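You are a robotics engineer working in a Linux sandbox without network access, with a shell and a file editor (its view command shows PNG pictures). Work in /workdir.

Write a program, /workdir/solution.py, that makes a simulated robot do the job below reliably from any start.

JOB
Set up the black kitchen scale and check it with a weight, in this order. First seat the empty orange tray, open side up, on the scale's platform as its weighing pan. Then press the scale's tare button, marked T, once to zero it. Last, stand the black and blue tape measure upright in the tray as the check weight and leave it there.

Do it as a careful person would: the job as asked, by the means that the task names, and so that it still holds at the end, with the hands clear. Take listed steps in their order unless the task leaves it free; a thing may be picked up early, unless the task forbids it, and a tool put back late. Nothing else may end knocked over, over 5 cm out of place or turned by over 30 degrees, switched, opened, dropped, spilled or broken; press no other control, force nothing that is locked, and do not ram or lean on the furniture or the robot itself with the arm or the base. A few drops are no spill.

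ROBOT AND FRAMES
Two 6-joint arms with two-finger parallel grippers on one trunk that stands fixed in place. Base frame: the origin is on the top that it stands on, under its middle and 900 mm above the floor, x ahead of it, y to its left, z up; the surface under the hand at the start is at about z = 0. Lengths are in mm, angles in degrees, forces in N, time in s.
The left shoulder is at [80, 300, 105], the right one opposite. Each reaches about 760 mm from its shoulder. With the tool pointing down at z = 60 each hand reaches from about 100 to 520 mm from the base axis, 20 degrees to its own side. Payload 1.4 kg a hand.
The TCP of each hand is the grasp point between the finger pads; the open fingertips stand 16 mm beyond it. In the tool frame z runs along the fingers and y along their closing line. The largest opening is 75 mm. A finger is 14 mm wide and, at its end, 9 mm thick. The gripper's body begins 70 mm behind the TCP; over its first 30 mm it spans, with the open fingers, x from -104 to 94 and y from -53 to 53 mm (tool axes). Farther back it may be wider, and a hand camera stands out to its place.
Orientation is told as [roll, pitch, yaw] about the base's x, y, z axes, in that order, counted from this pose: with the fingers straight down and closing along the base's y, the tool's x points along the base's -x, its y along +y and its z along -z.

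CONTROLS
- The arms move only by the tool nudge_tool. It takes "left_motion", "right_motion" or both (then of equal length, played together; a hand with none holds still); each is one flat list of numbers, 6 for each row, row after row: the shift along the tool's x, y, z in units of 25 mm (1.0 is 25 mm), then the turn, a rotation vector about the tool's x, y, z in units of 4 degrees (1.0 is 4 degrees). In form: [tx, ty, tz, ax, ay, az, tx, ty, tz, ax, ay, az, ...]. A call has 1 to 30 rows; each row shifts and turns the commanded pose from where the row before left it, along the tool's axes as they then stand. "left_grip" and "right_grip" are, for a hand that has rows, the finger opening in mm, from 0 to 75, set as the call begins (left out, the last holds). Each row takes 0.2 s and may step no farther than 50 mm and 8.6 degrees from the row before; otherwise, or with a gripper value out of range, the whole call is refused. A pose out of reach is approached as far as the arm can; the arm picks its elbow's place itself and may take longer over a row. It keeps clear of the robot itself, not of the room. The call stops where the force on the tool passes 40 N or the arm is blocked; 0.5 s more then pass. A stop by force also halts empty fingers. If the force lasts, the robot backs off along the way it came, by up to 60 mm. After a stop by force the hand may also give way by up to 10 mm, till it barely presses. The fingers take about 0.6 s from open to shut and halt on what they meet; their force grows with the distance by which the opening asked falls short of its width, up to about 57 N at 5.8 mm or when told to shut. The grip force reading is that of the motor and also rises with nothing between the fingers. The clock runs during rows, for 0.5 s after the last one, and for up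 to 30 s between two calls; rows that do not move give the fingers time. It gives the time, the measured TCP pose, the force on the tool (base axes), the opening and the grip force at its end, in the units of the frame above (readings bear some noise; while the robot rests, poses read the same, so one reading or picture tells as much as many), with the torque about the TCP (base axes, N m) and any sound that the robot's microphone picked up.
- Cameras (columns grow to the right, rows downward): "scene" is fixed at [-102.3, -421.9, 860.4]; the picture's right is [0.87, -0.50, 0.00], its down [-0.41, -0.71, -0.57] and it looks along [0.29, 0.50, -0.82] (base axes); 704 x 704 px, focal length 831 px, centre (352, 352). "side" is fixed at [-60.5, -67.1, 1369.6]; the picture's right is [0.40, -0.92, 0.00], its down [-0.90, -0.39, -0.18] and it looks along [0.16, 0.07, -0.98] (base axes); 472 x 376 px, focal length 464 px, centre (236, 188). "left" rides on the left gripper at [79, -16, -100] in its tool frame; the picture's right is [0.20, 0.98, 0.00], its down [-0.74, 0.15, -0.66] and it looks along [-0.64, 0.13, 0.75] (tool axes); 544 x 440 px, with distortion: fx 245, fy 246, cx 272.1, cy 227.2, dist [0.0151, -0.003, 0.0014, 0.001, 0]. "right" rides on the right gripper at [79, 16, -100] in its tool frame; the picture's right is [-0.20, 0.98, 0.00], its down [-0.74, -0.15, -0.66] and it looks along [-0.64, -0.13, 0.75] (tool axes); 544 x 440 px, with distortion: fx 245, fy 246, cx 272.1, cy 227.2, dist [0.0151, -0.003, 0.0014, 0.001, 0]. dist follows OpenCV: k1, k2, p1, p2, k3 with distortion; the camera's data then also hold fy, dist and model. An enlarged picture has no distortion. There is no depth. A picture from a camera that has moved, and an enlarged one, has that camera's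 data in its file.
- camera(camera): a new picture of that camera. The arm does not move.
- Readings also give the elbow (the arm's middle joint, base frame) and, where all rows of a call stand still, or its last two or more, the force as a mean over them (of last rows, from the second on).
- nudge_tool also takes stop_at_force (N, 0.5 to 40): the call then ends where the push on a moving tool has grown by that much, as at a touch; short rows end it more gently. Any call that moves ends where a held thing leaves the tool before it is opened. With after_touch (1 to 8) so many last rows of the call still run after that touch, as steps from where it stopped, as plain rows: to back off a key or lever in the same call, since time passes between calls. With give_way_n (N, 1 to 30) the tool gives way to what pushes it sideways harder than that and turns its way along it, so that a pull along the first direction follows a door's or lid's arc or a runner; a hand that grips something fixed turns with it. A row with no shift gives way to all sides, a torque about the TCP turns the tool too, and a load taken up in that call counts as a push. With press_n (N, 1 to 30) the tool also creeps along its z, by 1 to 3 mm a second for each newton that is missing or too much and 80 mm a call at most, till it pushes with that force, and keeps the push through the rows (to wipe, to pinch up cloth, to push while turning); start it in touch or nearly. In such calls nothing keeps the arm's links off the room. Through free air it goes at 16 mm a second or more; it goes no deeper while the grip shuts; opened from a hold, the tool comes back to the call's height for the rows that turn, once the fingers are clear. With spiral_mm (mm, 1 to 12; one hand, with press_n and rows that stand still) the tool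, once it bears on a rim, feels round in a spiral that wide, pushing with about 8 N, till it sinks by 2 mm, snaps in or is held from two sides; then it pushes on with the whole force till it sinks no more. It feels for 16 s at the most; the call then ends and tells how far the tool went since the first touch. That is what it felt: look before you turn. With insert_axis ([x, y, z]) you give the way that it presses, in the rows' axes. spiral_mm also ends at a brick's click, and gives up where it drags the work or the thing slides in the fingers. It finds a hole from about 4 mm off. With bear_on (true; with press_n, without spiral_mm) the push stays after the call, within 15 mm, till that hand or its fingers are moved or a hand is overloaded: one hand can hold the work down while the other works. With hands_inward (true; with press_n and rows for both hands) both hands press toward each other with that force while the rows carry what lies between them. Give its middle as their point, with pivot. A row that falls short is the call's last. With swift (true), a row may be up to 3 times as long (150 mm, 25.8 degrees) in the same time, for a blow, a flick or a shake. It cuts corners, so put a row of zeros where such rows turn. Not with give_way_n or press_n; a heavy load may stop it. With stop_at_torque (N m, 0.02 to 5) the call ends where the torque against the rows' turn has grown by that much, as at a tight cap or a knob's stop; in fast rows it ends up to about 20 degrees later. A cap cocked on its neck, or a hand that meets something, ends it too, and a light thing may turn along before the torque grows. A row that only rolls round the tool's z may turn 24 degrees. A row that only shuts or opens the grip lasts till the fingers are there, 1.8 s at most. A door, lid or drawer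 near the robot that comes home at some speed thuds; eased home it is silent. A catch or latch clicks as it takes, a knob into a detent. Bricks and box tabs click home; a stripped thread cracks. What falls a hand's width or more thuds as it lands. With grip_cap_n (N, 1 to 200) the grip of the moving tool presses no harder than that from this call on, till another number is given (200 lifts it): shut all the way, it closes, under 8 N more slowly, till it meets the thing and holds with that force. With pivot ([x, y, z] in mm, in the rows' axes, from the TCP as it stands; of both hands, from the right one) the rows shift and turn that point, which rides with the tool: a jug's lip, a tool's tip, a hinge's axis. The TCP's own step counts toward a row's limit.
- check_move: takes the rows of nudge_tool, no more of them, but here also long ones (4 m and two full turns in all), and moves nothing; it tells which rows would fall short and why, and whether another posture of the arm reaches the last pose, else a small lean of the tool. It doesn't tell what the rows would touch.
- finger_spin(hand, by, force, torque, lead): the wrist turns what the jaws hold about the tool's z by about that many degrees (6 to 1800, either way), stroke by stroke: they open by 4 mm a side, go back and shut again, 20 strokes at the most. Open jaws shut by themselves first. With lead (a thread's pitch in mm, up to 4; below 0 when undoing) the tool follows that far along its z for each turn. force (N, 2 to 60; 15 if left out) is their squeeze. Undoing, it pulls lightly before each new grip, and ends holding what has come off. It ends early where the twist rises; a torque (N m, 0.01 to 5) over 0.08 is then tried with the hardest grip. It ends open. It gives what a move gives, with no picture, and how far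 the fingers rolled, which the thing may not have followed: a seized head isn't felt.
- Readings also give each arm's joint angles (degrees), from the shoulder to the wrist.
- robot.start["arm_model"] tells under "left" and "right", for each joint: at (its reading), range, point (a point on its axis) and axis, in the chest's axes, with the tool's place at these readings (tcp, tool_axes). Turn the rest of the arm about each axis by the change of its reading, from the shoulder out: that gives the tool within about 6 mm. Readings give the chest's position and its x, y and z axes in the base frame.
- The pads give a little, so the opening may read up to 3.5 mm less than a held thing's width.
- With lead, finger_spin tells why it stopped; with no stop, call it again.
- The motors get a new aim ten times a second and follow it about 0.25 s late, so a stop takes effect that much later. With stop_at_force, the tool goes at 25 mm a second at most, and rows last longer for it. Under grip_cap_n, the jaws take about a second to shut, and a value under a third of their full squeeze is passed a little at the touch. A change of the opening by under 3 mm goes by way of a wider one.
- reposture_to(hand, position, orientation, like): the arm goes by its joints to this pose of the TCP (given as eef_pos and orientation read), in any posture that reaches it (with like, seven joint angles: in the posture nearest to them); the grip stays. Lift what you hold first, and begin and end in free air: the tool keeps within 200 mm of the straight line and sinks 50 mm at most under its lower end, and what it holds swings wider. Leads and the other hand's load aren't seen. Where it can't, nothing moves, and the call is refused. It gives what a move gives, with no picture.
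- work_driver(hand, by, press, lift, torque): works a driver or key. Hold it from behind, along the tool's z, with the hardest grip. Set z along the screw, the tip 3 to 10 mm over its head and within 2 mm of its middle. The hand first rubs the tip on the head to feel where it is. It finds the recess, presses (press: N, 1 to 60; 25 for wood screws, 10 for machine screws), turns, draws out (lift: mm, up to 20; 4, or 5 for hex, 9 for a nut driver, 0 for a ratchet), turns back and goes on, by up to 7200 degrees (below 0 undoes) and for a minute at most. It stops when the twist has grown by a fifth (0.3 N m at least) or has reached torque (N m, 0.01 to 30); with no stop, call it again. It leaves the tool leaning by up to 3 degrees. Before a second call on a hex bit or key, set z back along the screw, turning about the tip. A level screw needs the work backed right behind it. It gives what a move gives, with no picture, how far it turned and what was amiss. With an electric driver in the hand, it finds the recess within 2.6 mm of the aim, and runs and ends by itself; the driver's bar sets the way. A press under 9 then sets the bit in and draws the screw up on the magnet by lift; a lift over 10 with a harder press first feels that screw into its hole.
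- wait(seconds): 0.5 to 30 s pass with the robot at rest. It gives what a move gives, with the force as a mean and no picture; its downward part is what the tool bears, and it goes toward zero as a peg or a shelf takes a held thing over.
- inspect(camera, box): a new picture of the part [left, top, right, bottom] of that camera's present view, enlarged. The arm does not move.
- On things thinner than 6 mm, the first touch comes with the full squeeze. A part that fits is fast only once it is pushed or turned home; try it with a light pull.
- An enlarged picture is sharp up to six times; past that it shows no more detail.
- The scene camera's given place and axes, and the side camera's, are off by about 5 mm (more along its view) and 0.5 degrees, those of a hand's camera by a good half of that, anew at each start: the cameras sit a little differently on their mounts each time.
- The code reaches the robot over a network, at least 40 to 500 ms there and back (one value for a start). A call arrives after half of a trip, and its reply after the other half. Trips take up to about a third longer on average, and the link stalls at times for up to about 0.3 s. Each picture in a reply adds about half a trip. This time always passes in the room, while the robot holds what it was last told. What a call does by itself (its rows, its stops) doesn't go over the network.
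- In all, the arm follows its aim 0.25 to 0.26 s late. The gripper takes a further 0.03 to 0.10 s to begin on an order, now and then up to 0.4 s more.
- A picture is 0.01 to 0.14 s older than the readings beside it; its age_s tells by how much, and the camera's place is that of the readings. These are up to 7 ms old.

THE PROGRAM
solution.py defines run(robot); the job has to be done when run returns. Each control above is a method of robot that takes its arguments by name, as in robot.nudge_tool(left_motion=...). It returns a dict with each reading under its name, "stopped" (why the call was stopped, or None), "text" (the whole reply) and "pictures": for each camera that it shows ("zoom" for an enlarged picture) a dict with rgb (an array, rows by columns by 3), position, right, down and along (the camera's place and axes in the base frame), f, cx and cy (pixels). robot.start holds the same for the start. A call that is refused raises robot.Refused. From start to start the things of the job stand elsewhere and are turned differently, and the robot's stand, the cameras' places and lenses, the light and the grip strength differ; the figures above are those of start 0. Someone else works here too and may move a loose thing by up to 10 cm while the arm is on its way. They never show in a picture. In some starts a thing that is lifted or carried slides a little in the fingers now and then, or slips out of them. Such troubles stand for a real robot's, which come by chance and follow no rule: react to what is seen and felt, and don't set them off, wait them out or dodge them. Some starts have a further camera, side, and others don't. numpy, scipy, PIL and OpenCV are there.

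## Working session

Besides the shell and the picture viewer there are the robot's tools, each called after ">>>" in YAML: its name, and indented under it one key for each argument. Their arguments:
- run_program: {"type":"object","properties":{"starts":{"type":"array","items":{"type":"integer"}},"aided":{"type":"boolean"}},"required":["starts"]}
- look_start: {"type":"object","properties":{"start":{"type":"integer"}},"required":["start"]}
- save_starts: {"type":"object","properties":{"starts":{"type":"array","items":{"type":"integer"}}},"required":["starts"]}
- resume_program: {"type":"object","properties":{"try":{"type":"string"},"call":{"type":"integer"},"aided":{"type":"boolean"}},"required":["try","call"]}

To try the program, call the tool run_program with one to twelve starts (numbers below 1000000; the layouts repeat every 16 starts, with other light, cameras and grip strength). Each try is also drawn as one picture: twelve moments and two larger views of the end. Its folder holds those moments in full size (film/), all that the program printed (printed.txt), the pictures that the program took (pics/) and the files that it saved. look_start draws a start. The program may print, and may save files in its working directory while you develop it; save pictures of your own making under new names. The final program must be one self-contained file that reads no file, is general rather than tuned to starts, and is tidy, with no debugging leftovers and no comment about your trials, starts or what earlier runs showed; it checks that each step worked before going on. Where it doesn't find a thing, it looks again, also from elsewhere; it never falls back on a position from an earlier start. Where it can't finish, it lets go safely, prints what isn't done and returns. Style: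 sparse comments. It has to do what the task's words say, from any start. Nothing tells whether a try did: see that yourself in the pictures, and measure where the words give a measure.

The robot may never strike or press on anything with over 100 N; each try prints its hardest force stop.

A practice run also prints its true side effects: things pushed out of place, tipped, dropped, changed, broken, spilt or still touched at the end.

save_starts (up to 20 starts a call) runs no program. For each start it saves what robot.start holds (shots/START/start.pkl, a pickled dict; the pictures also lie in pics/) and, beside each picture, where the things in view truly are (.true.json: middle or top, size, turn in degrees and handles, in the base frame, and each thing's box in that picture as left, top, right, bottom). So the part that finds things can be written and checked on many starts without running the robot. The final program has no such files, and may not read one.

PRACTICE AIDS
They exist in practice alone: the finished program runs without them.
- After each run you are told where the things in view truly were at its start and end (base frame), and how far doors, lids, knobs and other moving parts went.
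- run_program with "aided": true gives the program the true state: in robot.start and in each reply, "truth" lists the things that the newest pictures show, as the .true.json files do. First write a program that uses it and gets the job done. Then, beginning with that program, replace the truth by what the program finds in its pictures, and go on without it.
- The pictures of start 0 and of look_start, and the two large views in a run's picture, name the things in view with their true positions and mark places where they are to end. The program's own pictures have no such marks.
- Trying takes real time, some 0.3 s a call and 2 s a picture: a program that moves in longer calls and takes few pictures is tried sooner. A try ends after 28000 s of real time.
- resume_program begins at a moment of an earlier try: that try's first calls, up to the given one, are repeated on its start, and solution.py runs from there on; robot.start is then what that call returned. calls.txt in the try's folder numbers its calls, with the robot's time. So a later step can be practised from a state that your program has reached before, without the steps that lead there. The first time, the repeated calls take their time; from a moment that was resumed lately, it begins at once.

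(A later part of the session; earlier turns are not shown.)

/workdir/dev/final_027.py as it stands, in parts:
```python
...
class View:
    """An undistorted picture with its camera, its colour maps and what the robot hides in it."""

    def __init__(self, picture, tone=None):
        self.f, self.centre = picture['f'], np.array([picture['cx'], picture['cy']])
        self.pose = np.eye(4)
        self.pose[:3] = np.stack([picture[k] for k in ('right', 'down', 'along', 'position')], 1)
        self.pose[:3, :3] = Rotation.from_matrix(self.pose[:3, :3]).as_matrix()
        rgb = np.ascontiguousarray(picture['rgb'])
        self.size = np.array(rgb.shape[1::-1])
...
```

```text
truly, at the end (base frame, mm): printed tray middle [500.0, -432.0, 33.0], turned 89.0 degrees; kitchen scale pan top [498.0, -430.0, 18.0], turned -90.0 degrees; kitchen scale tare button middle [394.0, -485.0, 19.0], slid to -0.0 (shut 0.0, open 2.0); tape measure middle [503.0, -427.0, 55.0], turned 15.0 degrees; printed gear middle [220.0, -475.0, 4.0], turned -90.0 degrees; printed bracket middle [220.0, -545.0, 20.0], turned -16.0 degrees; printed gear middle [295.0, -490.0, 4.0], turned -53.0 degrees; glue stick cap middle [230.0, -270.0, 79.0], turned -90.0 degrees; sanding block middle [240.0, -620.0, 15.0], turned -10.0 degrees; engraver start button middle [238.0, 270.0, 53.0], slid to -0.0 (shut 0.0, open 2.0); printed bracket middle [325.0, -565.0, 20.0], turned 21.0 degrees; glue stick middle [230.0, -270.0, 39.0], turned -90.0 degrees; engraver gantry middle [452.0, 436.0, 117.0], slid to -0.0 (shut -80.0, open 110.0); printed cube middle [210.0, -685.0, 10.0], turned 58.0 degrees; printed cube middle [270.0, -685.0, 10.0], turned 95.0 degrees; engraver power switch middle [237.0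, 205.0, 52.0], turned to -12.0 degrees (shut -12.0, open 12.0)
truly, parts that move: kitchen scale tare button slides from 0 (shut) to 2 (open) mm: -0 at the start, -0 to -0 on the way, -0 at the end; engraver start button slides from 0 (shut) to 2 (open) mm: -0 at the start, -0 to -0 on the way, -0 at the end; laser head slides from 0 (shut) to 310 (open) mm: -0 at the start, -0 to -0 on the way, -0 at the end; engraver power switch turns from -12 (shut) to 12 (open) degrees: -12 at the start, -12 to -12 on the way, -12 at the end; engraver gantry slides from -80 (shut) to 110 (open) mm: -0 at the start, -0 to -0 on the way, -0 at the end; dryer heat dial turns from 0 (shut) to 180 (open) degrees: 0 at the start, 0 to 0 on the way, 0 at the end; clip lever turns from 0 (shut) to 35 (open) degrees: -0 at the start, -0 to -0 on the way, -0 at the end; middle left small parts cabinet drawer slides from 0 (shut) to 125 (open) mm: 0 at the start, 0 to 0 on the way, 0 at the end
Done.

start 312: the program ran to its end; ended at 151 s after 72 calls; force stops 0; side effects: none; picture: runs/027_start312/film.png
truly, at the start (base frame, mm): printed tray middle [240.0, 109.0, 15.0], turned 0.0 degrees; kitchen scale pan top [498.0, 70.0, 18.0], turned -90.0 degrees; kitchen scale tare button middle [394.0, 15.0, 19.0], slid to -0.0 (shut 0.0, open 2.0); tape measure middle [106.0, -31.0, 33.0], turned -161.0 degrees; dryer heat dial middle [432.0, 300.0, 57.0], turned to 0.0 degrees (shut 0.0, open 180.0); failed print middle [370.0, 303.0, 9.0], turned -90.0 degrees; printed knob middle [350.0, -175.0, 13.0], turned 132.0 degrees; printed block middle [450.0, -250.0, 18.0], turned -90.0 degrees; printed cup middle [450.0, -150.0, 38.0], turned -90.0 degrees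; dryer start button middle [435.0, 430.0, 53.0], slid to -0.0 (shut 0.0, open 2.0); scorched coaster middle [350.0, 215.0, 3.0], turned -82.0 degrees; printed cube middle [270.0, -185.0, 10.0], turned 95.0 degrees; glass cleaner bottle middle [480.0, -370.0, 112.0], turned 110.0 degrees; lid middle [460.0, -50.0, 94.0], turned -90.0 degrees; glue stick cap middle [230.0, 230.0, 79.0], turned -90.0 degrees; sponge middle [510.0, 198.0, 16.0]
truly, at the end (base frame, mm): printed tray middle [502.0, 71.0, 33.0], turned -91.0 degrees; kitchen scale pan top [498.0, 70.0, 18.0], turned -90.0 degrees; kitchen scale tare button middle [394.0, 15.0, 19.0], slid to -0.0 (shut 0.0, open 2.0); tape measure middle [511.0, 78.0, 55.0], turned 12.0 degrees; pair of laser goggles middle [299.0, 414.0, 25.0], turned -86.0 degrees; plywood coaster middle [225.0, 530.0, 3.0], turned -87.0 degrees; engraver mains cord middle [322.0, 611.0, 21.0]; clip lever middle [201.0, 287.0, 10.0], turned to -0.0 degrees (shut 0.0, open 35.0); binder clip middle [201.0, 284.0, 5.0], turned 10.0 degrees; glue stick cap middle [230.0, 230.0, 79.0], turned -90.0 degrees; cleaning cloth middle [298.0, -322.0, 1.0]; clip lever middle [387.0, 499.0, 10.0], turned to -0.0 degrees (shut 0.0, open 35.0); binder clip middle [384.0, 497.0, 5.0], turned -60.0 degrees; dryer start button middle [435.0, 430.0, 53.0], slid to -0.0 (shut 0.0, open 2.0); glue stick middle [230.0, 230.0, 39.0], turned -90.0 degrees; failed print middle [370.0, 303.0, 9.0], turned -90.0 degrees
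truly, parts that move: kitchen scale tare button slides from 0 (shut) to 2 (open) mm: -0 at the start, -0 to -0 on the way, -0 at the end; dryer heat dial turns from 0 (shut) to 180 (open) degrees: 0 at the start, 0 to 0 on the way, 0 at the end; dryer start button slides from 0 (shut) to 2 (open) mm: -0 at the start, -0 to -0 on the way, -0 at the end; glass cleaner bottle trigger turns from 0 (shut) to 20 (open) degrees: -0 at the start, -0 to -0 on the way, -0 at the end; clip lever turns from 0 (shut) to 35 (open) degrees: -0 at the start, -0 to -0 on the way, -0 at the end; clip lever turns from 0 (shut) to 35 (open) degrees: -0 at the start, -0 to -0 on the way, -0 at the end; clip lever turns from 0 (shut) to 35 (open) degrees: -0 at the start, -0 to -0 on the way, -0 at the end; dryer lid turns from 0 (shut) to 100 (open) degrees: -0 at the start, -0 to -0 on the way, -0 at the end
Done.

start 313: the program ran to its end; ended at 191 s after 96 calls; force stops 0; side effects: none; picture: runs/027_start313/film.png
truly, at the start (base frame, mm): printed tray middle [240.0, 59.0, 15.0], turned 0.0 degrees; kitchen scale pan top [498.0, 20.0, 18.0], turned -90.0 degrees; kitchen scale tare button middle [394.0, -35.0, 19.0], slid to -0.0 (shut 0.0, open 2.0); tape measure middle [113.0, 44.0, 33.0], turned 2.0 degrees; dryer heat dial middle [432.0, 250.0, 57.0], turned to 0.0 degrees (shut 0.0, open 180.0); dryer start button middle [435.0, 380.0, 53.0], slid to -0.0 (shut 0.0, open 2.0); printed block middle [450.0, -300.0, 18.0], turned -90.0 degrees; failed print middle [370.0, 253.0, 9.0], turned -90.0 degrees; printed knob middle [350.0, -225.0, 13.0], turned 132.0 degrees; glass cleaner bottle middle [480.0, -420.0, 112.0], turned 110.0 degrees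; printed cup middle [450.0, -200.0, 38.0], turned -90.0 degrees; cleaning cloth middle [298.0, -372.0, 1.0]; spool dryer middle [559.0, 310.0, 46.0], turned -90.0 degrees; glass cleaner bottle trigger middle [490.0, -449.0, 180.0], turned to -0.0 degrees (shut 0.0, open 20.0); printed cube middle [270.0, -235.0, 10.0], turned 95.0 degrees; pair of laser goggles middle [299.0, 364.0, 25.0], turned -86.0 degrees
truly, at the end (base frame, mm): printed tray middle [498.0, 21.0, 33.0], turned -90.0 degrees; kitchen scale pan top [498.0, 20.0, 18.0], turned -90.0 degrees; kitchen scale tare button middle [394.0, -35.0, 19.0], slid to -0.0 (shut 0.0, open 2.0); tape measure middle [506.0, 21.0, 55.0], turned -14.0 degrees; plywood coaster middle [225.0, 480.0, 3.0], turned -87.0 degrees; pair of laser goggles middle [299.0, 364.0, 25.0], turned -86.0 degrees; engraver power switch middle [237.0, 655.0, 52.0], turned to -12.0 degrees (shut -12.0, open 12.0); engraver mains cord middle [322.0, 561.0, 21.0]; cleaning cloth middle [298.0, -372.0, 1.0]; clip lever middle [387.0, 449.0, 10.0], turned to -0.0 degrees (shut 0.0, open 35.0); binder clip middle [384.0, 447.0, 5.0], turned -60.0 degrees; engraver start button middle [238.0, 720.0, 53.0], slid to -0.0 (shut 0.0, open 2.0); clip lever middle [201.0, 237.0, 10.0], turned to -0.0 degrees (shut 0.0, open 35.0); printed cube middle [210.0, -235.0, 10.0], turned 58.0 degrees; dryer start button middle [435.0, 380.0, 53.0], slid to -0.0 (shut 0.0, open 2.0); glue stick cap middle [230.0, 180.0, 79.0], turned -90.0 degrees
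truly, parts that move: kitchen scale tare button slides from 0 (shut) to 2 (open) mm: -0 at the start, -0 to -0 on the way, -0 at the end; dryer heat dial turns from 0 (shut) to 180 (open) degrees: 0 at the start, 0 to 0 on the way, 0 at the end; dryer start button slides from 0 (shut) to 2 (open) mm: -0 at the start, -0 to -0 on the way, -0 at the end; glass cleaner bottle trigger turns from 0 (shut) to 20 (open) degrees: -0 at the start, -0 to -0 on the way, -0 at the end; engraver power switch turns from -12 (shut) to 12 (open) degrees: -12 at the start, -12 to -12 on the way, -12 at the end; clip lever turns from 0 (shut) to 35 (open) degrees: -0 at the start, -0 to -0 on the way, -0 at the end; engraver start button slides from 0 (shut) to 2 (open) mm: -0 at the start, -0 to -0 on the way, -0 at the end; clip lever turns from 0 (shut) to 35 (open) degrees: -0 at the start, -0 to -0 on the way, -0 at the end
Done.

start 314: the program ran to its end; ended at 174 s after 83 calls; force stops 0; side effects: none; picture: runs/027_start314/film.png
truly, at the start (base frame, mm): printed tray middle [240.0, 109.0, 15.0], turned 0.0 degrees; kitchen scale pan top [498.0, 70.0, 18.0], turned -90.0 degrees; kitchen scale tare button middle [394.0, 15.0, 19.0], slid to -0.0 (shut 0.0, open 2.0); tape measure middle [82.0, -119.0, 33.0], turned 27.0 degrees; dryer heat dial middle [432.0, 300.0, 57.0], turned to 0.0 degrees (shut 0.0, open 180.0); failed print middle [370.0, 303.0, 9.0], turned -90.0 degrees; printed knob middle [350.0, -175.0, 13.0], turned 132.0 degrees; printed block middle [450.0, -250.0, 18.0], turned -90.0 degrees; printed cup middle [450.0, -150.0, 38.0], turned -90.0 degrees; scorched coaster middle [350.0, 215.0, 3.0], turned -82.0 degrees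; dryer start button middle [435.0, 430.0, 53.0], slid to -0.0 (shut 0.0, open 2.0); printed cube middle [270.0, -185.0, 10.0], turned 95.0 degrees; glass cleaner bottle middle [480.0, -370.0, 112.0], turned 110.0 degrees; sponge middle [510.0, 198.0, 16.0]; spool dryer middle [559.0, 360.0, 46.0], turned -90.0 degrees; glue stick cap middle [230.0, 230.0, 79.0], turned -90.0 degrees
truly, at the end (base frame, mm): printed tray middle [510.0, 68.0, 33.0], turned -91.0 degrees; kitchen scale pan top [498.0, 70.0, 18.0], turned -90.0 degrees; kitchen scale tare button middle [394.0, 15.0, 19.0], slid to -0.0 (shut 0.0, open 2.0); tape measure middle [509.0, 69.0, 55.0], turned 165.0 degrees; pair of laser goggles middle [299.0, 414.0, 25.0], turned -86.0 degrees; plywood coaster middle [225.0, 530.0, 3.0], turned -87.0 degrees; clip lever middle [201.0, 287.0, 10.0], turned to -0.0 degrees (shut 0.0, open 35.0); glue stick cap middle [230.0, 230.0, 79.0], turned -90.0 degrees; binder clip middle [201.0, 284.0, 5.0], turned 10.0 degrees; engraver mains cord middle [322.0, 611.0, 21.0]; cleaning cloth middle [298.0, -322.0, 1.0]; clip lever middle [387.0, 499.0, 10.0], turned to -0.0 degrees (shut 0.0, open 35.0); binder clip middle [384.0, 497.0, 5.0], turned -60.0 degrees; glue stick middle [230.0, 230.0, 39.0], turned -90.0 degrees; dryer start button middle [435.0, 430.0, 53.0], slid to -0.0 (shut 0.0, open 2.0); failed print middle [370.0, 303.0, 9.0], turned -90.0 degrees
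truly, parts that move: kitchen scale tare button slides from 0 (shut) to 2 (open) mm: -0 at the start, -0 to -0 on the way, -0 at the end; dryer heat dial turns from 0 (shut) to 180 (open) degrees: 0 at the start, 0 to 0 on the way, 0 at the end; dryer start button slides from 0 (shut) to 2 (open) mm: -0 at the start, -0 to -0 on the way, -0 at the end; glass cleaner bottle trigger turns from 0 (shut) to 20 (open) degrees: -0 at the start, -0 to -0 on the way, -0 at the end; clip lever turns from 0 (shut) to 35 (open) degrees: -0 at the start, -0 to -0 on the way, -0 at the end; clip lever turns from 0 (shut) to 35 (open) degrees: -0 at the start, -0 to -0 on the way, -0 at the end; engraver power switch turns from -12 (shut) to 12 (open) degrees: -12 at the start, -12 to -12 on the way, -12 at the end; clip lever turns from 0 (shut) to 35 (open) degrees: -0 at the start, -0 to -0 on the way, -0 at the end
Done.

start 315: the program ran to its end; ended at 191 s after 89 calls; force stops 0; side effects: none; picture: runs/027_start315/film.png
truly, at the start (base frame, mm): printed tray middle [240.0, 159.0, 15.0], turned 0.0 degrees; kitchen scale pan top [498.0, 120.0, 18.0], turned -90.0 degrees; kitchen scale tare button middle [394.0, 65.0, 19.0], slid to -0.0 (shut 0.0, open 2.0); tape measure middle [83.0, -7.0, 33.0], turned -84.0 degrees; dryer heat dial middle [432.0, 350.0, 57.0], turned to 0.0 degrees (shut 0.0, open 180.0); failed print middle [370.0, 353.0, 9.0], turned -90.0 degrees; scorched coaster middle [350.0, 265.0, 3.0], turned -82.0 degrees; cleaning cloth middle [298.0, -272.0, 1.0]; sponge middle [510.0, 248.0, 16.0]; glue stick cap middle [230.0, 280.0, 79.0], turned -90.0 degrees; glass cleaner bottle middle [480.0, -320.0, 112.0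], turned 110.0 degrees; glue stick middle [230.0, 280.0, 39.0], turned -90.0 degrees; dryer start button middle [435.0, 480.0, 53.0], slid to -0.0 (shut 0.0, open 2.0); spool dryer middle [559.0, 410.0, 46.0], turned -90.0 degrees; printed cube middle [270.0, -135.0, 10.0], turned 95.0 degrees; printed block middle [450.0, -200.0, 18.0], turned -90.0 degrees
truly, at the end (base frame, mm): printed tray middle [507.0, 121.0, 33.0], turned -91.0 degrees; kitchen scale pan top [498.0, 120.0, 18.0], turned -90.0 degrees; kitchen scale tare button middle [394.0, 65.0, 19.0], slid to -0.0 (shut 0.0, open 2.0); tape measure middle [509.0, 122.0, 55.0], turned 89.0 degrees; pair of laser goggles middle [299.0, 464.0, 25.0], turned -86.0 degrees; glue stick cap middle [230.0, 280.0, 79.0], turned -90.0 degrees; clip lever middle [201.0, 337.0, 10.0], turned to -0.0 degrees (shut 0.0, open 35.0); plywood coaster middle [225.0, 580.0, 3.0], turned -87.0 degrees; binder clip middle [201.0, 334.0, 5.0], turned 10.0 degrees; glue stick middle [230.0, 280.0, 39.0], turned -90.0 degrees; failed print middle [370.0, 353.0, 9.0], turned -90.0 degrees; dryer start button middle [435.0, 480.0, 53.0], slid to -0.0 (shut 0.0, open 2.0); clip lever middle [387.0, 549.0, 10.0], turned to -0.0 degrees (shut 0.0, open 35.0); binder clip middle [384.0, 547.0, 5.0], turned -60.0 degrees; engraver mains cord middle [322.0, 661.0, 21.0]; dryer heat dial middle [432.0, 350.0, 57.0], turned to 0.0 degrees (shut 0.0, open 180.0)
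truly, parts that move: kitchen scale tare button slides from 0 (shut) to 2 (open) mm: -0 at the start, -0 to -0 on the way, -0 at the end; dryer heat dial turns from 0 (shut) to 180 (open) degrees: 0 at the start, 0 to 0 on the way, 0 at the end; dryer start button slides from 0 (shut) to 2 (open) mm: -0 at the start, -0 to -0 on the way, -0 at the end; clip lever turns from 0 (shut) to 35 (open) degrees: -0 at the start, -0 to -0 on the way, -0 at the end; clip lever turns from 0 (shut) to 35 (open) degrees: -0 at the start, -0 to -0 on the way, -0 at the end; clip lever turns from 0 (shut) to 35 (open) degrees: -0 at the start, -0 to -0 on the way, -0 at the end; dryer lid turns from 0 (shut) to 100 (open) degrees: -0 at the start, -0 to -0 on the way, -0 at the end; middle left small parts cabinet drawer slides from 0 (shut) to 125 (open) mm: 0 at the start, 0 to 0 on the way, 0 at the end
Done.

start 316: the program ran to its end; ended at 159 s after 70 calls; force stops 0; side effects: none; picture: runs/027_start316/film.png
truly, at the start (base frame, mm): printed tray middle [240.0, 159.0, 15.0], turned 0.0 degrees; kitchen scale pan top [498.0, 120.0, 18.0], turned -90.0 degrees; kitchen scale tare button middle [394.0, 65.0, 19.0], slid to -0.0 (shut 0.0, open 2.0); tape measure middle [25.0, 124.0, 33.0], turned -41.0 degrees; dryer heat dial middle [432.0, 350.0, 57.0], turned to 0.0 degrees (shut 0.0, open 180.0); failed print middle [370.0, 353.0, 9.0], turned -90.0 degrees; scorched coaster middle [350.0, 265.0, 3.0], turned -82.0 degrees; cleaning cloth middle [298.0, -272.0, 1.0]; sponge middle [510.0, 248.0, 16.0]; glue stick cap middle [230.0, 280.0, 79.0], turned -90.0 degrees; glass cleaner bottle middle [480.0, -320.0, 112.0], turned 110.0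 degrees; glue stick middle [230.0, 280.0, 39.0], turned -90.0 degrees; dryer start button middle [435.0, 480.0, 53.0], slid to -0.0 (shut 0.0, open 2.0); printed cube middle [270.0, -135.0, 10.0], turned 95.0 degrees; spool dryer middle [559.0, 410.0, 46.0], turned -90.0 degrees; printed block middle [450.0, -200.0, 18.0], turned -90.0 degrees
truly, at the end (base frame, mm): printed tray middle [502.0, 120.0, 33.0], turned -91.0 degrees; kitchen scale pan top [498.0, 120.0, 18.0], turned -90.0 degrees; kitchen scale tare button middle [394.0, 65.0, 19.0], slid to -0.0 (shut 0.0, open 2.0); tape measure middle [505.0, 119.0, 55.0], turned -46.0 degrees; pair of laser goggles middle [299.0, 464.0, 25.0], turned -86.0 degrees; glue stick cap middle [230.0, 280.0, 79.0], turned -90.0 degrees; clip lever middle [201.0, 337.0, 10.0], turned to -0.0 degrees (shut 0.0, open 35.0); plywood coaster middle [225.0, 580.0, 3.0], turned -87.0 degrees; binder clip middle [201.0, 334.0, 5.0], turned 10.0 degrees; glue stick middle [230.0, 280.0, 39.0], turned -90.0 degrees; clip lever middle [387.0, 549.0, 10.0], turned to -0.0 degrees (shut 0.0, open 35.0); failed print middle [370.0, 353.0, 9.0], turned -90.0 degrees; dryer start button middle [435.0, 480.0, 53.0], slid to -0.0 (shut 0.0, open 2.0); binder clip middle [384.0, 547.0, 5.0], turned -60.0 degrees; engraver mains cord middle [322.0, 661.0, 21.0]; cleaning cloth middle [298.0, -272.0, 1.0]
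truly, parts that move: kitchen scale tare button slides from 0 (shut) to 2 (open) mm: -0 at the start, -0 to -0 on the way, -0 at the end; dryer heat dial turns from 0 (shut) to 180 (open) degrees: 0 at the start, 0 to 0 on the way, 0 at the end; dryer start button slides from 0 (shut) to 2 (open) mm: -0 at the start, -0 to -0 on the way, -0 at the end; clip lever turns from 0 (shut) to 35 (open) degrees: -0 at the start, -0 to -0 on the way, -0 at the end; clip lever turns from 0 (shut) to 35 (open) degrees: -0 at the start, -0 to -0 on the way, -0 at the end; clip lever turns from 0 (shut) to 35 (open) degrees: -0 at the start, -0 to -0 on the way, -0 at the end; dryer lid turns from 0 (shut) to 100 (open) degrees: -0 at the start, -0 to -0 on the way, -0 at the end; glass cleaner bottle trigger turns from 0 (shut) to 20 (open) degrees: -0 at the start, -0 to -0 on the way, -0 at the end
Done.

start 317: the program ran to its end; ended at 156 s after 70 calls; force stops 0; side effects: none; picture: runs/027_start317/film.png
truly, at the start (base frame, mm): printed tray middle [240.0, 109.0, 15.0], turned 0.0 degrees; kitchen scale pan top [498.0, 70.0, 18.0], turned -90.0 degrees; kitchen scale tare button middle [394.0, 15.0, 19.0], slid to -0.0 (shut 0.0, open 2.0); tape measure middle [81.0, -111.0, 33.0], turned 0.0 degrees; dryer heat dial middle [432.0, 300.0, 57.0], turned to 0.0 degrees (shut 0.0, open 180.0); failed print middle [370.0, 303.0, 9.0], turned -90.0 degrees; printed knob middle [350.0, -175.0, 13.0], turned 132.0 degrees; printed block middle [450.0, -250.0, 18.0], turned -90.0 degrees; printed cup middle [450.0, -150.0, 38.0], turned -90.0 degrees; scorched coaster middle [350.0, 215.0, 3.0], turned -82.0 degrees; dryer start button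 middle [435.0, 430.0, 53.0], slid to -0.0 (shut 0.0, open 2.0); glass cleaner bottle middle [480.0, -370.0, 112.0], turned 110.0 degrees; printed cube middle [270.0, -185.0, 10.0], turned 95.0 degrees; sponge middle [510.0, 198.0, 16.0]; cleaning cloth middle [298.0, -322.0, 1.0]; glue stick cap middle [230.0, 230.0, 79.0], turned -90.0 degrees
truly, at the end (base frame, mm): printed tray middle [499.0, 73.0, 33.0], turned -90.0 degrees; kitchen scale pan top [498.0, 70.0, 18.0], turned -90.0 degrees; kitchen scale tare button middle [394.0, 15.0, 19.0], slid to -0.0 (shut 0.0, open 2.0); tape measure middle [501.0, 75.0, 55.0], turned -15.0 degrees; pair of laser goggles middle [299.0, 414.0, 25.0], turned -86.0 degrees; plywood coaster middle [225.0, 530.0, 3.0], turned -87.0 degrees; clip lever middle [201.0, 287.0, 10.0], turned to -0.0 degrees (shut 0.0, open 35.0); cleaning cloth middle [298.0, -322.0, 1.0]; engraver mains cord middle [322.0, 611.0, 21.0]; binder clip middle [201.0, 284.0, 5.0], turned 10.0 degrees; glue stick cap middle [230.0, 230.0, 79.0], turned -90.0 degrees; engraver power switch middle [237.0, 705.0, 52.0], turned to -12.0 degrees (shut -12.0, open 12.0); clip lever middle [387.0, 499.0, 10.0], turned to -0.0 degrees (shut 0.0, open 35.0); binder clip middle [384.0, 497.0, 5.0], turned -60.0 degrees; glue stick middle [230.0, 230.0, 39.0], turned -90.0 degrees; dryer start button middle [435.0, 430.0, 53.0], slid to -0.0 (shut 0.0, open 2.0)
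truly, parts that move: kitchen scale tare button slides from 0 (shut) to 2 (open) mm: -0 at the start, -0 to -0 on the way, -0 at the end; dryer heat dial turns from 0 (shut) to 180 (open) degrees: 0 at the start, 0 to 0 on the way, 0 at the end; dryer start button slides from 0 (shut) to 2 (open) mm: -0 at the start, -0 to -0 on the way, -0 at the end; glass cleaner bottle trigger turns from 0 (shut) to 20 (open) degrees: -0 at the start, -0 to -0 on the way, -0 at the end; clip lever turns from 0 (shut) to 35 (open) degrees: -0 at the start, -0 to -0 on the way, -0 at the end; engraver power switch turns from -12 (shut) to 12 (open) degrees: -12 at the start, -12 to -12 on the way, -12 at the end; clip lever turns from 0 (shut) to 35 (open) degrees: -0 at the start, -0 to -0 on the way, -0 at the end; clip lever turns from 0 (shut) to 35 (open) degrees: -0 at the start, -0 to -0 on the way, -0 at the end
Done.

start 318: the program ran to its end; ended at 191 s after 85 calls; force stops 0; side effects: none; picture: runs/027_start318/film.png
truly, at the start (base frame, mm): printed tray middle [190.0, 59.0, 15.0], turned 0.0 degrees; kitchen scale pan top [448.0, 20.0, 18.0], turned -90.0 degrees; kitchen scale tare button middle [344.0, -35.0, 19.0], slid to -0.0 (shut 0.0, open 2.0); tape measure middle [17.0, -113.0, 33.0], turned 73.0 degrees; dryer heat dial middle [382.0, 250.0, 57.0], turned to 0.0 degrees (shut 0.0, open 180.0); printed cup middle [400.0, -200.0, 38.0], turned -90.0 degrees; dryer start button middle [385.0, 380.0, 53.0], slid to -0.0 (shut 0.0, open 2.0); lid middle [410.0, -100.0, 94.0], turned -90.0 degrees; printed block middle [400.0, -300.0, 18.0], turned -90.0 degrees; dryer lid middle [533.0, 310.0, 98.0], turned to -0.0 degrees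 (shut 0.0, open 100.0); printed knob middle [300.0, -225.0, 13.0], turned 132.0 degrees; spool dryer middle [509.0, 310.0, 46.0], turned -90.0 degrees; bead jar middle [410.0, -100.0, 49.0], turned -90.0 degrees; failed print middle [320.0, 253.0, 9.0], turned -90.0 degrees; bolt middle [576.0, -262.0, 119.0], turned -83.0 degrees; sponge middle [460.0, 148.0, 16.0]
truly, at the end (base frame, mm): printed tray middle [449.0, 25.0, 33.0], turned -90.0 degrees; kitchen scale pan top [448.0, 20.0, 18.0], turned -90.0 degrees; kitchen scale tare button middle [344.0, -35.0, 19.0], slid to -0.0 (shut 0.0, open 2.0); tape measure middle [455.0, 31.0, 55.0], turned 45.0 degrees; plywood coaster middle [175.0, 480.0, 3.0], turned -87.0 degrees; pair of laser goggles middle [249.0, 364.0, 25.0], turned -86.0 degrees; engraver mains cord middle [272.0, 561.0, 21.0]; engraver power switch middle [187.0, 655.0, 52.0], turned to -12.0 degrees (shut -12.0, open 12.0); cleaning cloth middle [248.0, -372.0, 1.0]; glass cleaner bottle trigger middle [440.0, -449.0, 180.0], turned to -0.0 degrees (shut 0.0, open 20.0); clip lever middle [337.0, 449.0, 10.0], turned to -0.0 degrees (shut 0.0, open 35.0); binder clip middle [334.0, 447.0, 5.0], turned -60.0 degrees; glass cleaner bottle middle [430.0, -420.0, 112.0], turned 110.0 degrees; dryer start button middle [385.0, 380.0, 53.0], slid to -0.0 (shut 0.0, open 2.0); engraver plug middle [420.0, 548.0, 48.0], turned -90.0 degrees; printed cube middle [160.0, -235.0, 10.0], turned 58.0 degrees
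truly, parts that move: kitchen scale tare button slides from 0 (shut) to 2 (open) mm: -0 at the start, -0 to -0 on the way, -0 at the end; dryer heat dial turns from 0 (shut) to 180 (open) degrees: 0 at the start, 0 to 0 on the way, 0 at the end; dryer start button slides from 0 (shut) to 2 (open) mm: -0 at the start, -0 to -0 on the way, -0 at the end; dryer lid turns from 0 (shut) to 100 (open) degrees: -0 at the start, -0 to -0 on the way, -0 at the end; clip lever turns from 0 (shut) to 35 (open) degrees: -0 at the start, -0 to -0 on the way, -0 at the end; glass cleaner bottle trigger turns from 0 (shut) to 20 (open) degrees: -0 at the start, -0 to -0 on the way, -0 at the end; engraver power switch turns from -12 (shut) to 12 (open) degrees: -12 at the start, -12 to -12 on the way, -12 at the end; engraver start button slides from 0 (shut) to 2 (open) mm: -0 at the start, -0 to -0 on the way, -0 at the end
Done.

start 319: the program ran to its end; ended at 149 s after 74 calls; force stops 0; side effects: none; picture: runs/027_start319/film.png
truly, at the start (base frame, mm): printed tray middle [240.0, 59.0, 15.0], turned 0.0 degrees; kitchen scale pan top [498.0, 20.0, 18.0], turned -90.0 degrees; kitchen scale tare button middle [394.0, -35.0, 19.0], slid to -0.0 (shut 0.0, open 2.0); tape measure middle [10.0, -120.0, 33.0], turned -180.0 degrees; dryer heat dial middle [432.0, 250.0, 57.0], turned to 0.0 degrees (shut 0.0, open 180.0); dryer start button middle [435.0, 380.0, 53.0], slid to -0.0 (shut 0.0, open 2.0); printed block middle [450.0, -300.0, 18.0], turned -90.0 degrees; failed print middle [370.0, 253.0, 9.0], turned -90.0 degrees; printed knob middle [350.0, -225.0, 13.0], turned 132.0 degrees; glass cleaner bottle middle [480.0, -420.0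, 112.0], turned 110.0 degrees; printed cup middle [450.0, -200.0, 38.0], turned -90.0 degrees; spool dryer middle [559.0, 310.0, 46.0], turned -90.0 degrees; cleaning cloth middle [298.0, -372.0, 1.0]; glass cleaner bottle trigger middle [490.0, -449.0, 180.0], turned to -0.0 degrees (shut 0.0, open 20.0); pair of laser goggles middle [299.0, 364.0, 25.0], turned -86.0 degrees; scorched coaster middle [350.0, 165.0, 3.0], turned -82.0 degrees
truly, at the end (base frame, mm): printed tray middle [501.0, 20.0, 33.0], turned -90.0 degrees; kitchen scale pan top [498.0, 20.0, 18.0], turned -90.0 degrees; kitchen scale tare button middle [394.0, -35.0, 19.0], slid to -0.0 (shut 0.0, open 2.0); tape measure middle [506.0, 23.0, 55.0], turned -15.0 degrees; plywood coaster middle [225.0, 480.0, 3.0], turned -87.0 degrees; pair of laser goggles middle [299.0, 364.0, 25.0], turned -86.0 degrees; engraver power switch middle [237.0, 655.0, 52.0], turned to -12.0 degrees (shut -12.0, open 12.0); engraver mains cord middle [322.0, 561.0, 21.0]; cleaning cloth middle [298.0, -372.0, 1.0]; clip lever middle [387.0, 449.0, 10.0], turned to -0.0 degrees (shut 0.0, open 35.0); binder clip middle [384.0, 447.0, 5.0], turned -60.0 degrees; dryer start button middle [435.0, 380.0, 53.0], slid to -0.0 (shut 0.0, open 2.0); clip lever middle [201.0, 237.0, 10.0], turned to -0.0 degrees (shut 0.0, open 35.0); binder clip middle [201.0, 234.0, 5.0], turned 10.0 degrees; printed cube middle [210.0, -235.0, 10.0], turned 58.0 degrees; glue stick cap middle [230.0, 180.0, 79.0], turned -90.0 degrees
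truly, parts that move: kitchen scale tare button slides from 0 (shut) to 2 (open) mm: -0 at the start, -0 to -0 on the way, -0 at the end; dryer heat dial turns from 0 (shut) to 180 (open) degrees: 0 at the start, 0 to 0 on the way, 0 at the end; dryer start button slides from 0 (shut) to 2 (open) mm: -0 at the start, -0 to -0 on the way, -0 at the end; glass cleaner bottle trigger turns from 0 (shut) to 20 (open) degrees: -0 at the start, -0 to -0 on the way, -0 at the end; engraver power switch turns from -12 (shut) to 12 (open) degrees: -12 at the start, -12 to -12 on the way, -12 at the end; clip lever turns from 0 (shut) to 35 (open) degrees: -0 at the start, -0 to -0 on the way, -0 at the end; clip lever turns from 0 (shut) to 35 (open) degrees: -0 at the start, -0 to -0 on the way, -0 at the end; dryer lid turns from 0 (shut) to 100 (open) degrees: -0 at the start, -0 to -0 on the way, -0 at the end
Done.
```

```bash
cd /workdir; tail -14 runs/027_start310/calls.txt | tr '\n' ';'; echo; ls runs/027_start310 runs/027_start310/pics | tr '\n' ' ' | cut -c1-900; echo; cat runs/027_start314/calls.txt | tr '\n' ';' | sed 's/ s nudge_tool/n/g; s/ s camera/C/g; s/ s inspect/I/g'; cat dev/exp3.py
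```

```text
49 103.9 s inspect;50 112.3 s nudge_tool;51 112.7 s camera;52 114.9 s nudge_tool;53 116.0 s nudge_tool;54 116.3 s camera;55 120.0 s nudge_tool;56 122.0 s nudge_tool;57 124.1 s nudge_tool;58 126.2 s nudge_tool;59 127.4 s nudge_tool;60 133.8 s nudge_tool;61 136.2 s nudge_tool;62 138.7 s nudge_tool;
runs/027_start310: calls.txt film film.png pics printed.txt solution.py  runs/027_start310/pics: 000_left.json 000_left.png 000_right.json 000_right.png 000_scene.json 000_scene.png 000_side.json 000_side.png 004_scene.json 004_scene.png 005_zoom.json 005_zoom.png 006_zoom.json 006_zoom.png 007_zoom.json 007_zoom.png 008_zoom.json 008_zoom.png 009_zoom.json 009_zoom.png 011_zoom.json 011_zoom.png 012_zoom.json 012_zoom.png 013_zoom.json 013_zoom.png 015_side.json 015_side.png 016_zoom.json 016_zoom.png 017_zoom.json 017_zoom.png 019_zoom.json 019_zoom.png 023_left.json 023_left.png 026_left.json 026_left.png 029_left.json 029_left.png 034_left.json 034_left.png 039_left.json 039_left.png 051_left.json 051_left.png 053_left.json 053_left.png 056_left.json 056_left.png 061_left.json 061_left.png 062_zoom.json 062_zoom.png 065_left.json 065_left.png 068_left.json 068_left.png 

1 3.7n;2 7.1n;3 7.3C;4 8.1I;5 8.4I;6 8.8I;7 9.2I;8 11.9I;9 13.1I;10 14.2I;11 15.8I;12 28.4I;13 29.9I;14 31.2I;15 32.6C;16 33.0I;17 35.4I;18 45.1I;19 49.2n;20 51.3n;21 51.4C;22 56.3n;23 56.4C;24 58.7n;25 59.6n;26 59.8C;27 62.6n;28 64.2n;29 65.9n;30 66.0C;31 70.5n;32 72.3n;33 74.0n;34 74.1C;35 76.8n;36 78.2n;37 79.7n;38 81.3n;39 82.8n;40 84.6n;41 86.3n;42 89.0n;43 90.9n;44 91.0C;45 93.9n;46 94.1C;47 95.9n;48 96.0C;49 97.7n;50 101.2n;51 102.9n;52 104.5n;53 104.7C;54 105.5I;55 113.5n;56 116.2n;57 116.3C;58 118.5n;59 119.3n;60 119.5C;61 122.8n;62 124.5n;63 126.3n;64 129.4n;65 131.3n;66 133.3n;67 135.2n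;68 135.3C;69 137.7n;70 139.1n;71 140.8n;72 142.4n;73 144.7n;74 144.9C;75 148.8n;76 151.1n;77 151.2C;78 160.8I;79 162.0I;80 163.3I;81 164.5C;82 165.1I;83 173.9I;_nudge = Arm.nudge
_EXP = {'n': 0}
def _dropper(self, rows, gap=None, **options):
    if self.held is TAPE and _EXP['n'] >= 0:
        _EXP['n'] += 1
        if _EXP['n'] == 2 + int(self.cell.robot.start['pictures']['scene']['rgb'].sum()) % 4:
            _EXP['n'] = -1
            rows = np.array(rows)
            note('DROP', place(self.load))
            self.cell.call('nudge_tool', **{f'{self.side}_motion': [float(v) for v in np.ravel(rows[:4])], f'{self.side}_grip': 75.0 if self.gap > 60 else 45.0})
            return _nudge(self, np.zeros((3, 6)), 0)
    return _nudge(self, rows, gap, **options)
Arm.nudge = _dropper
```

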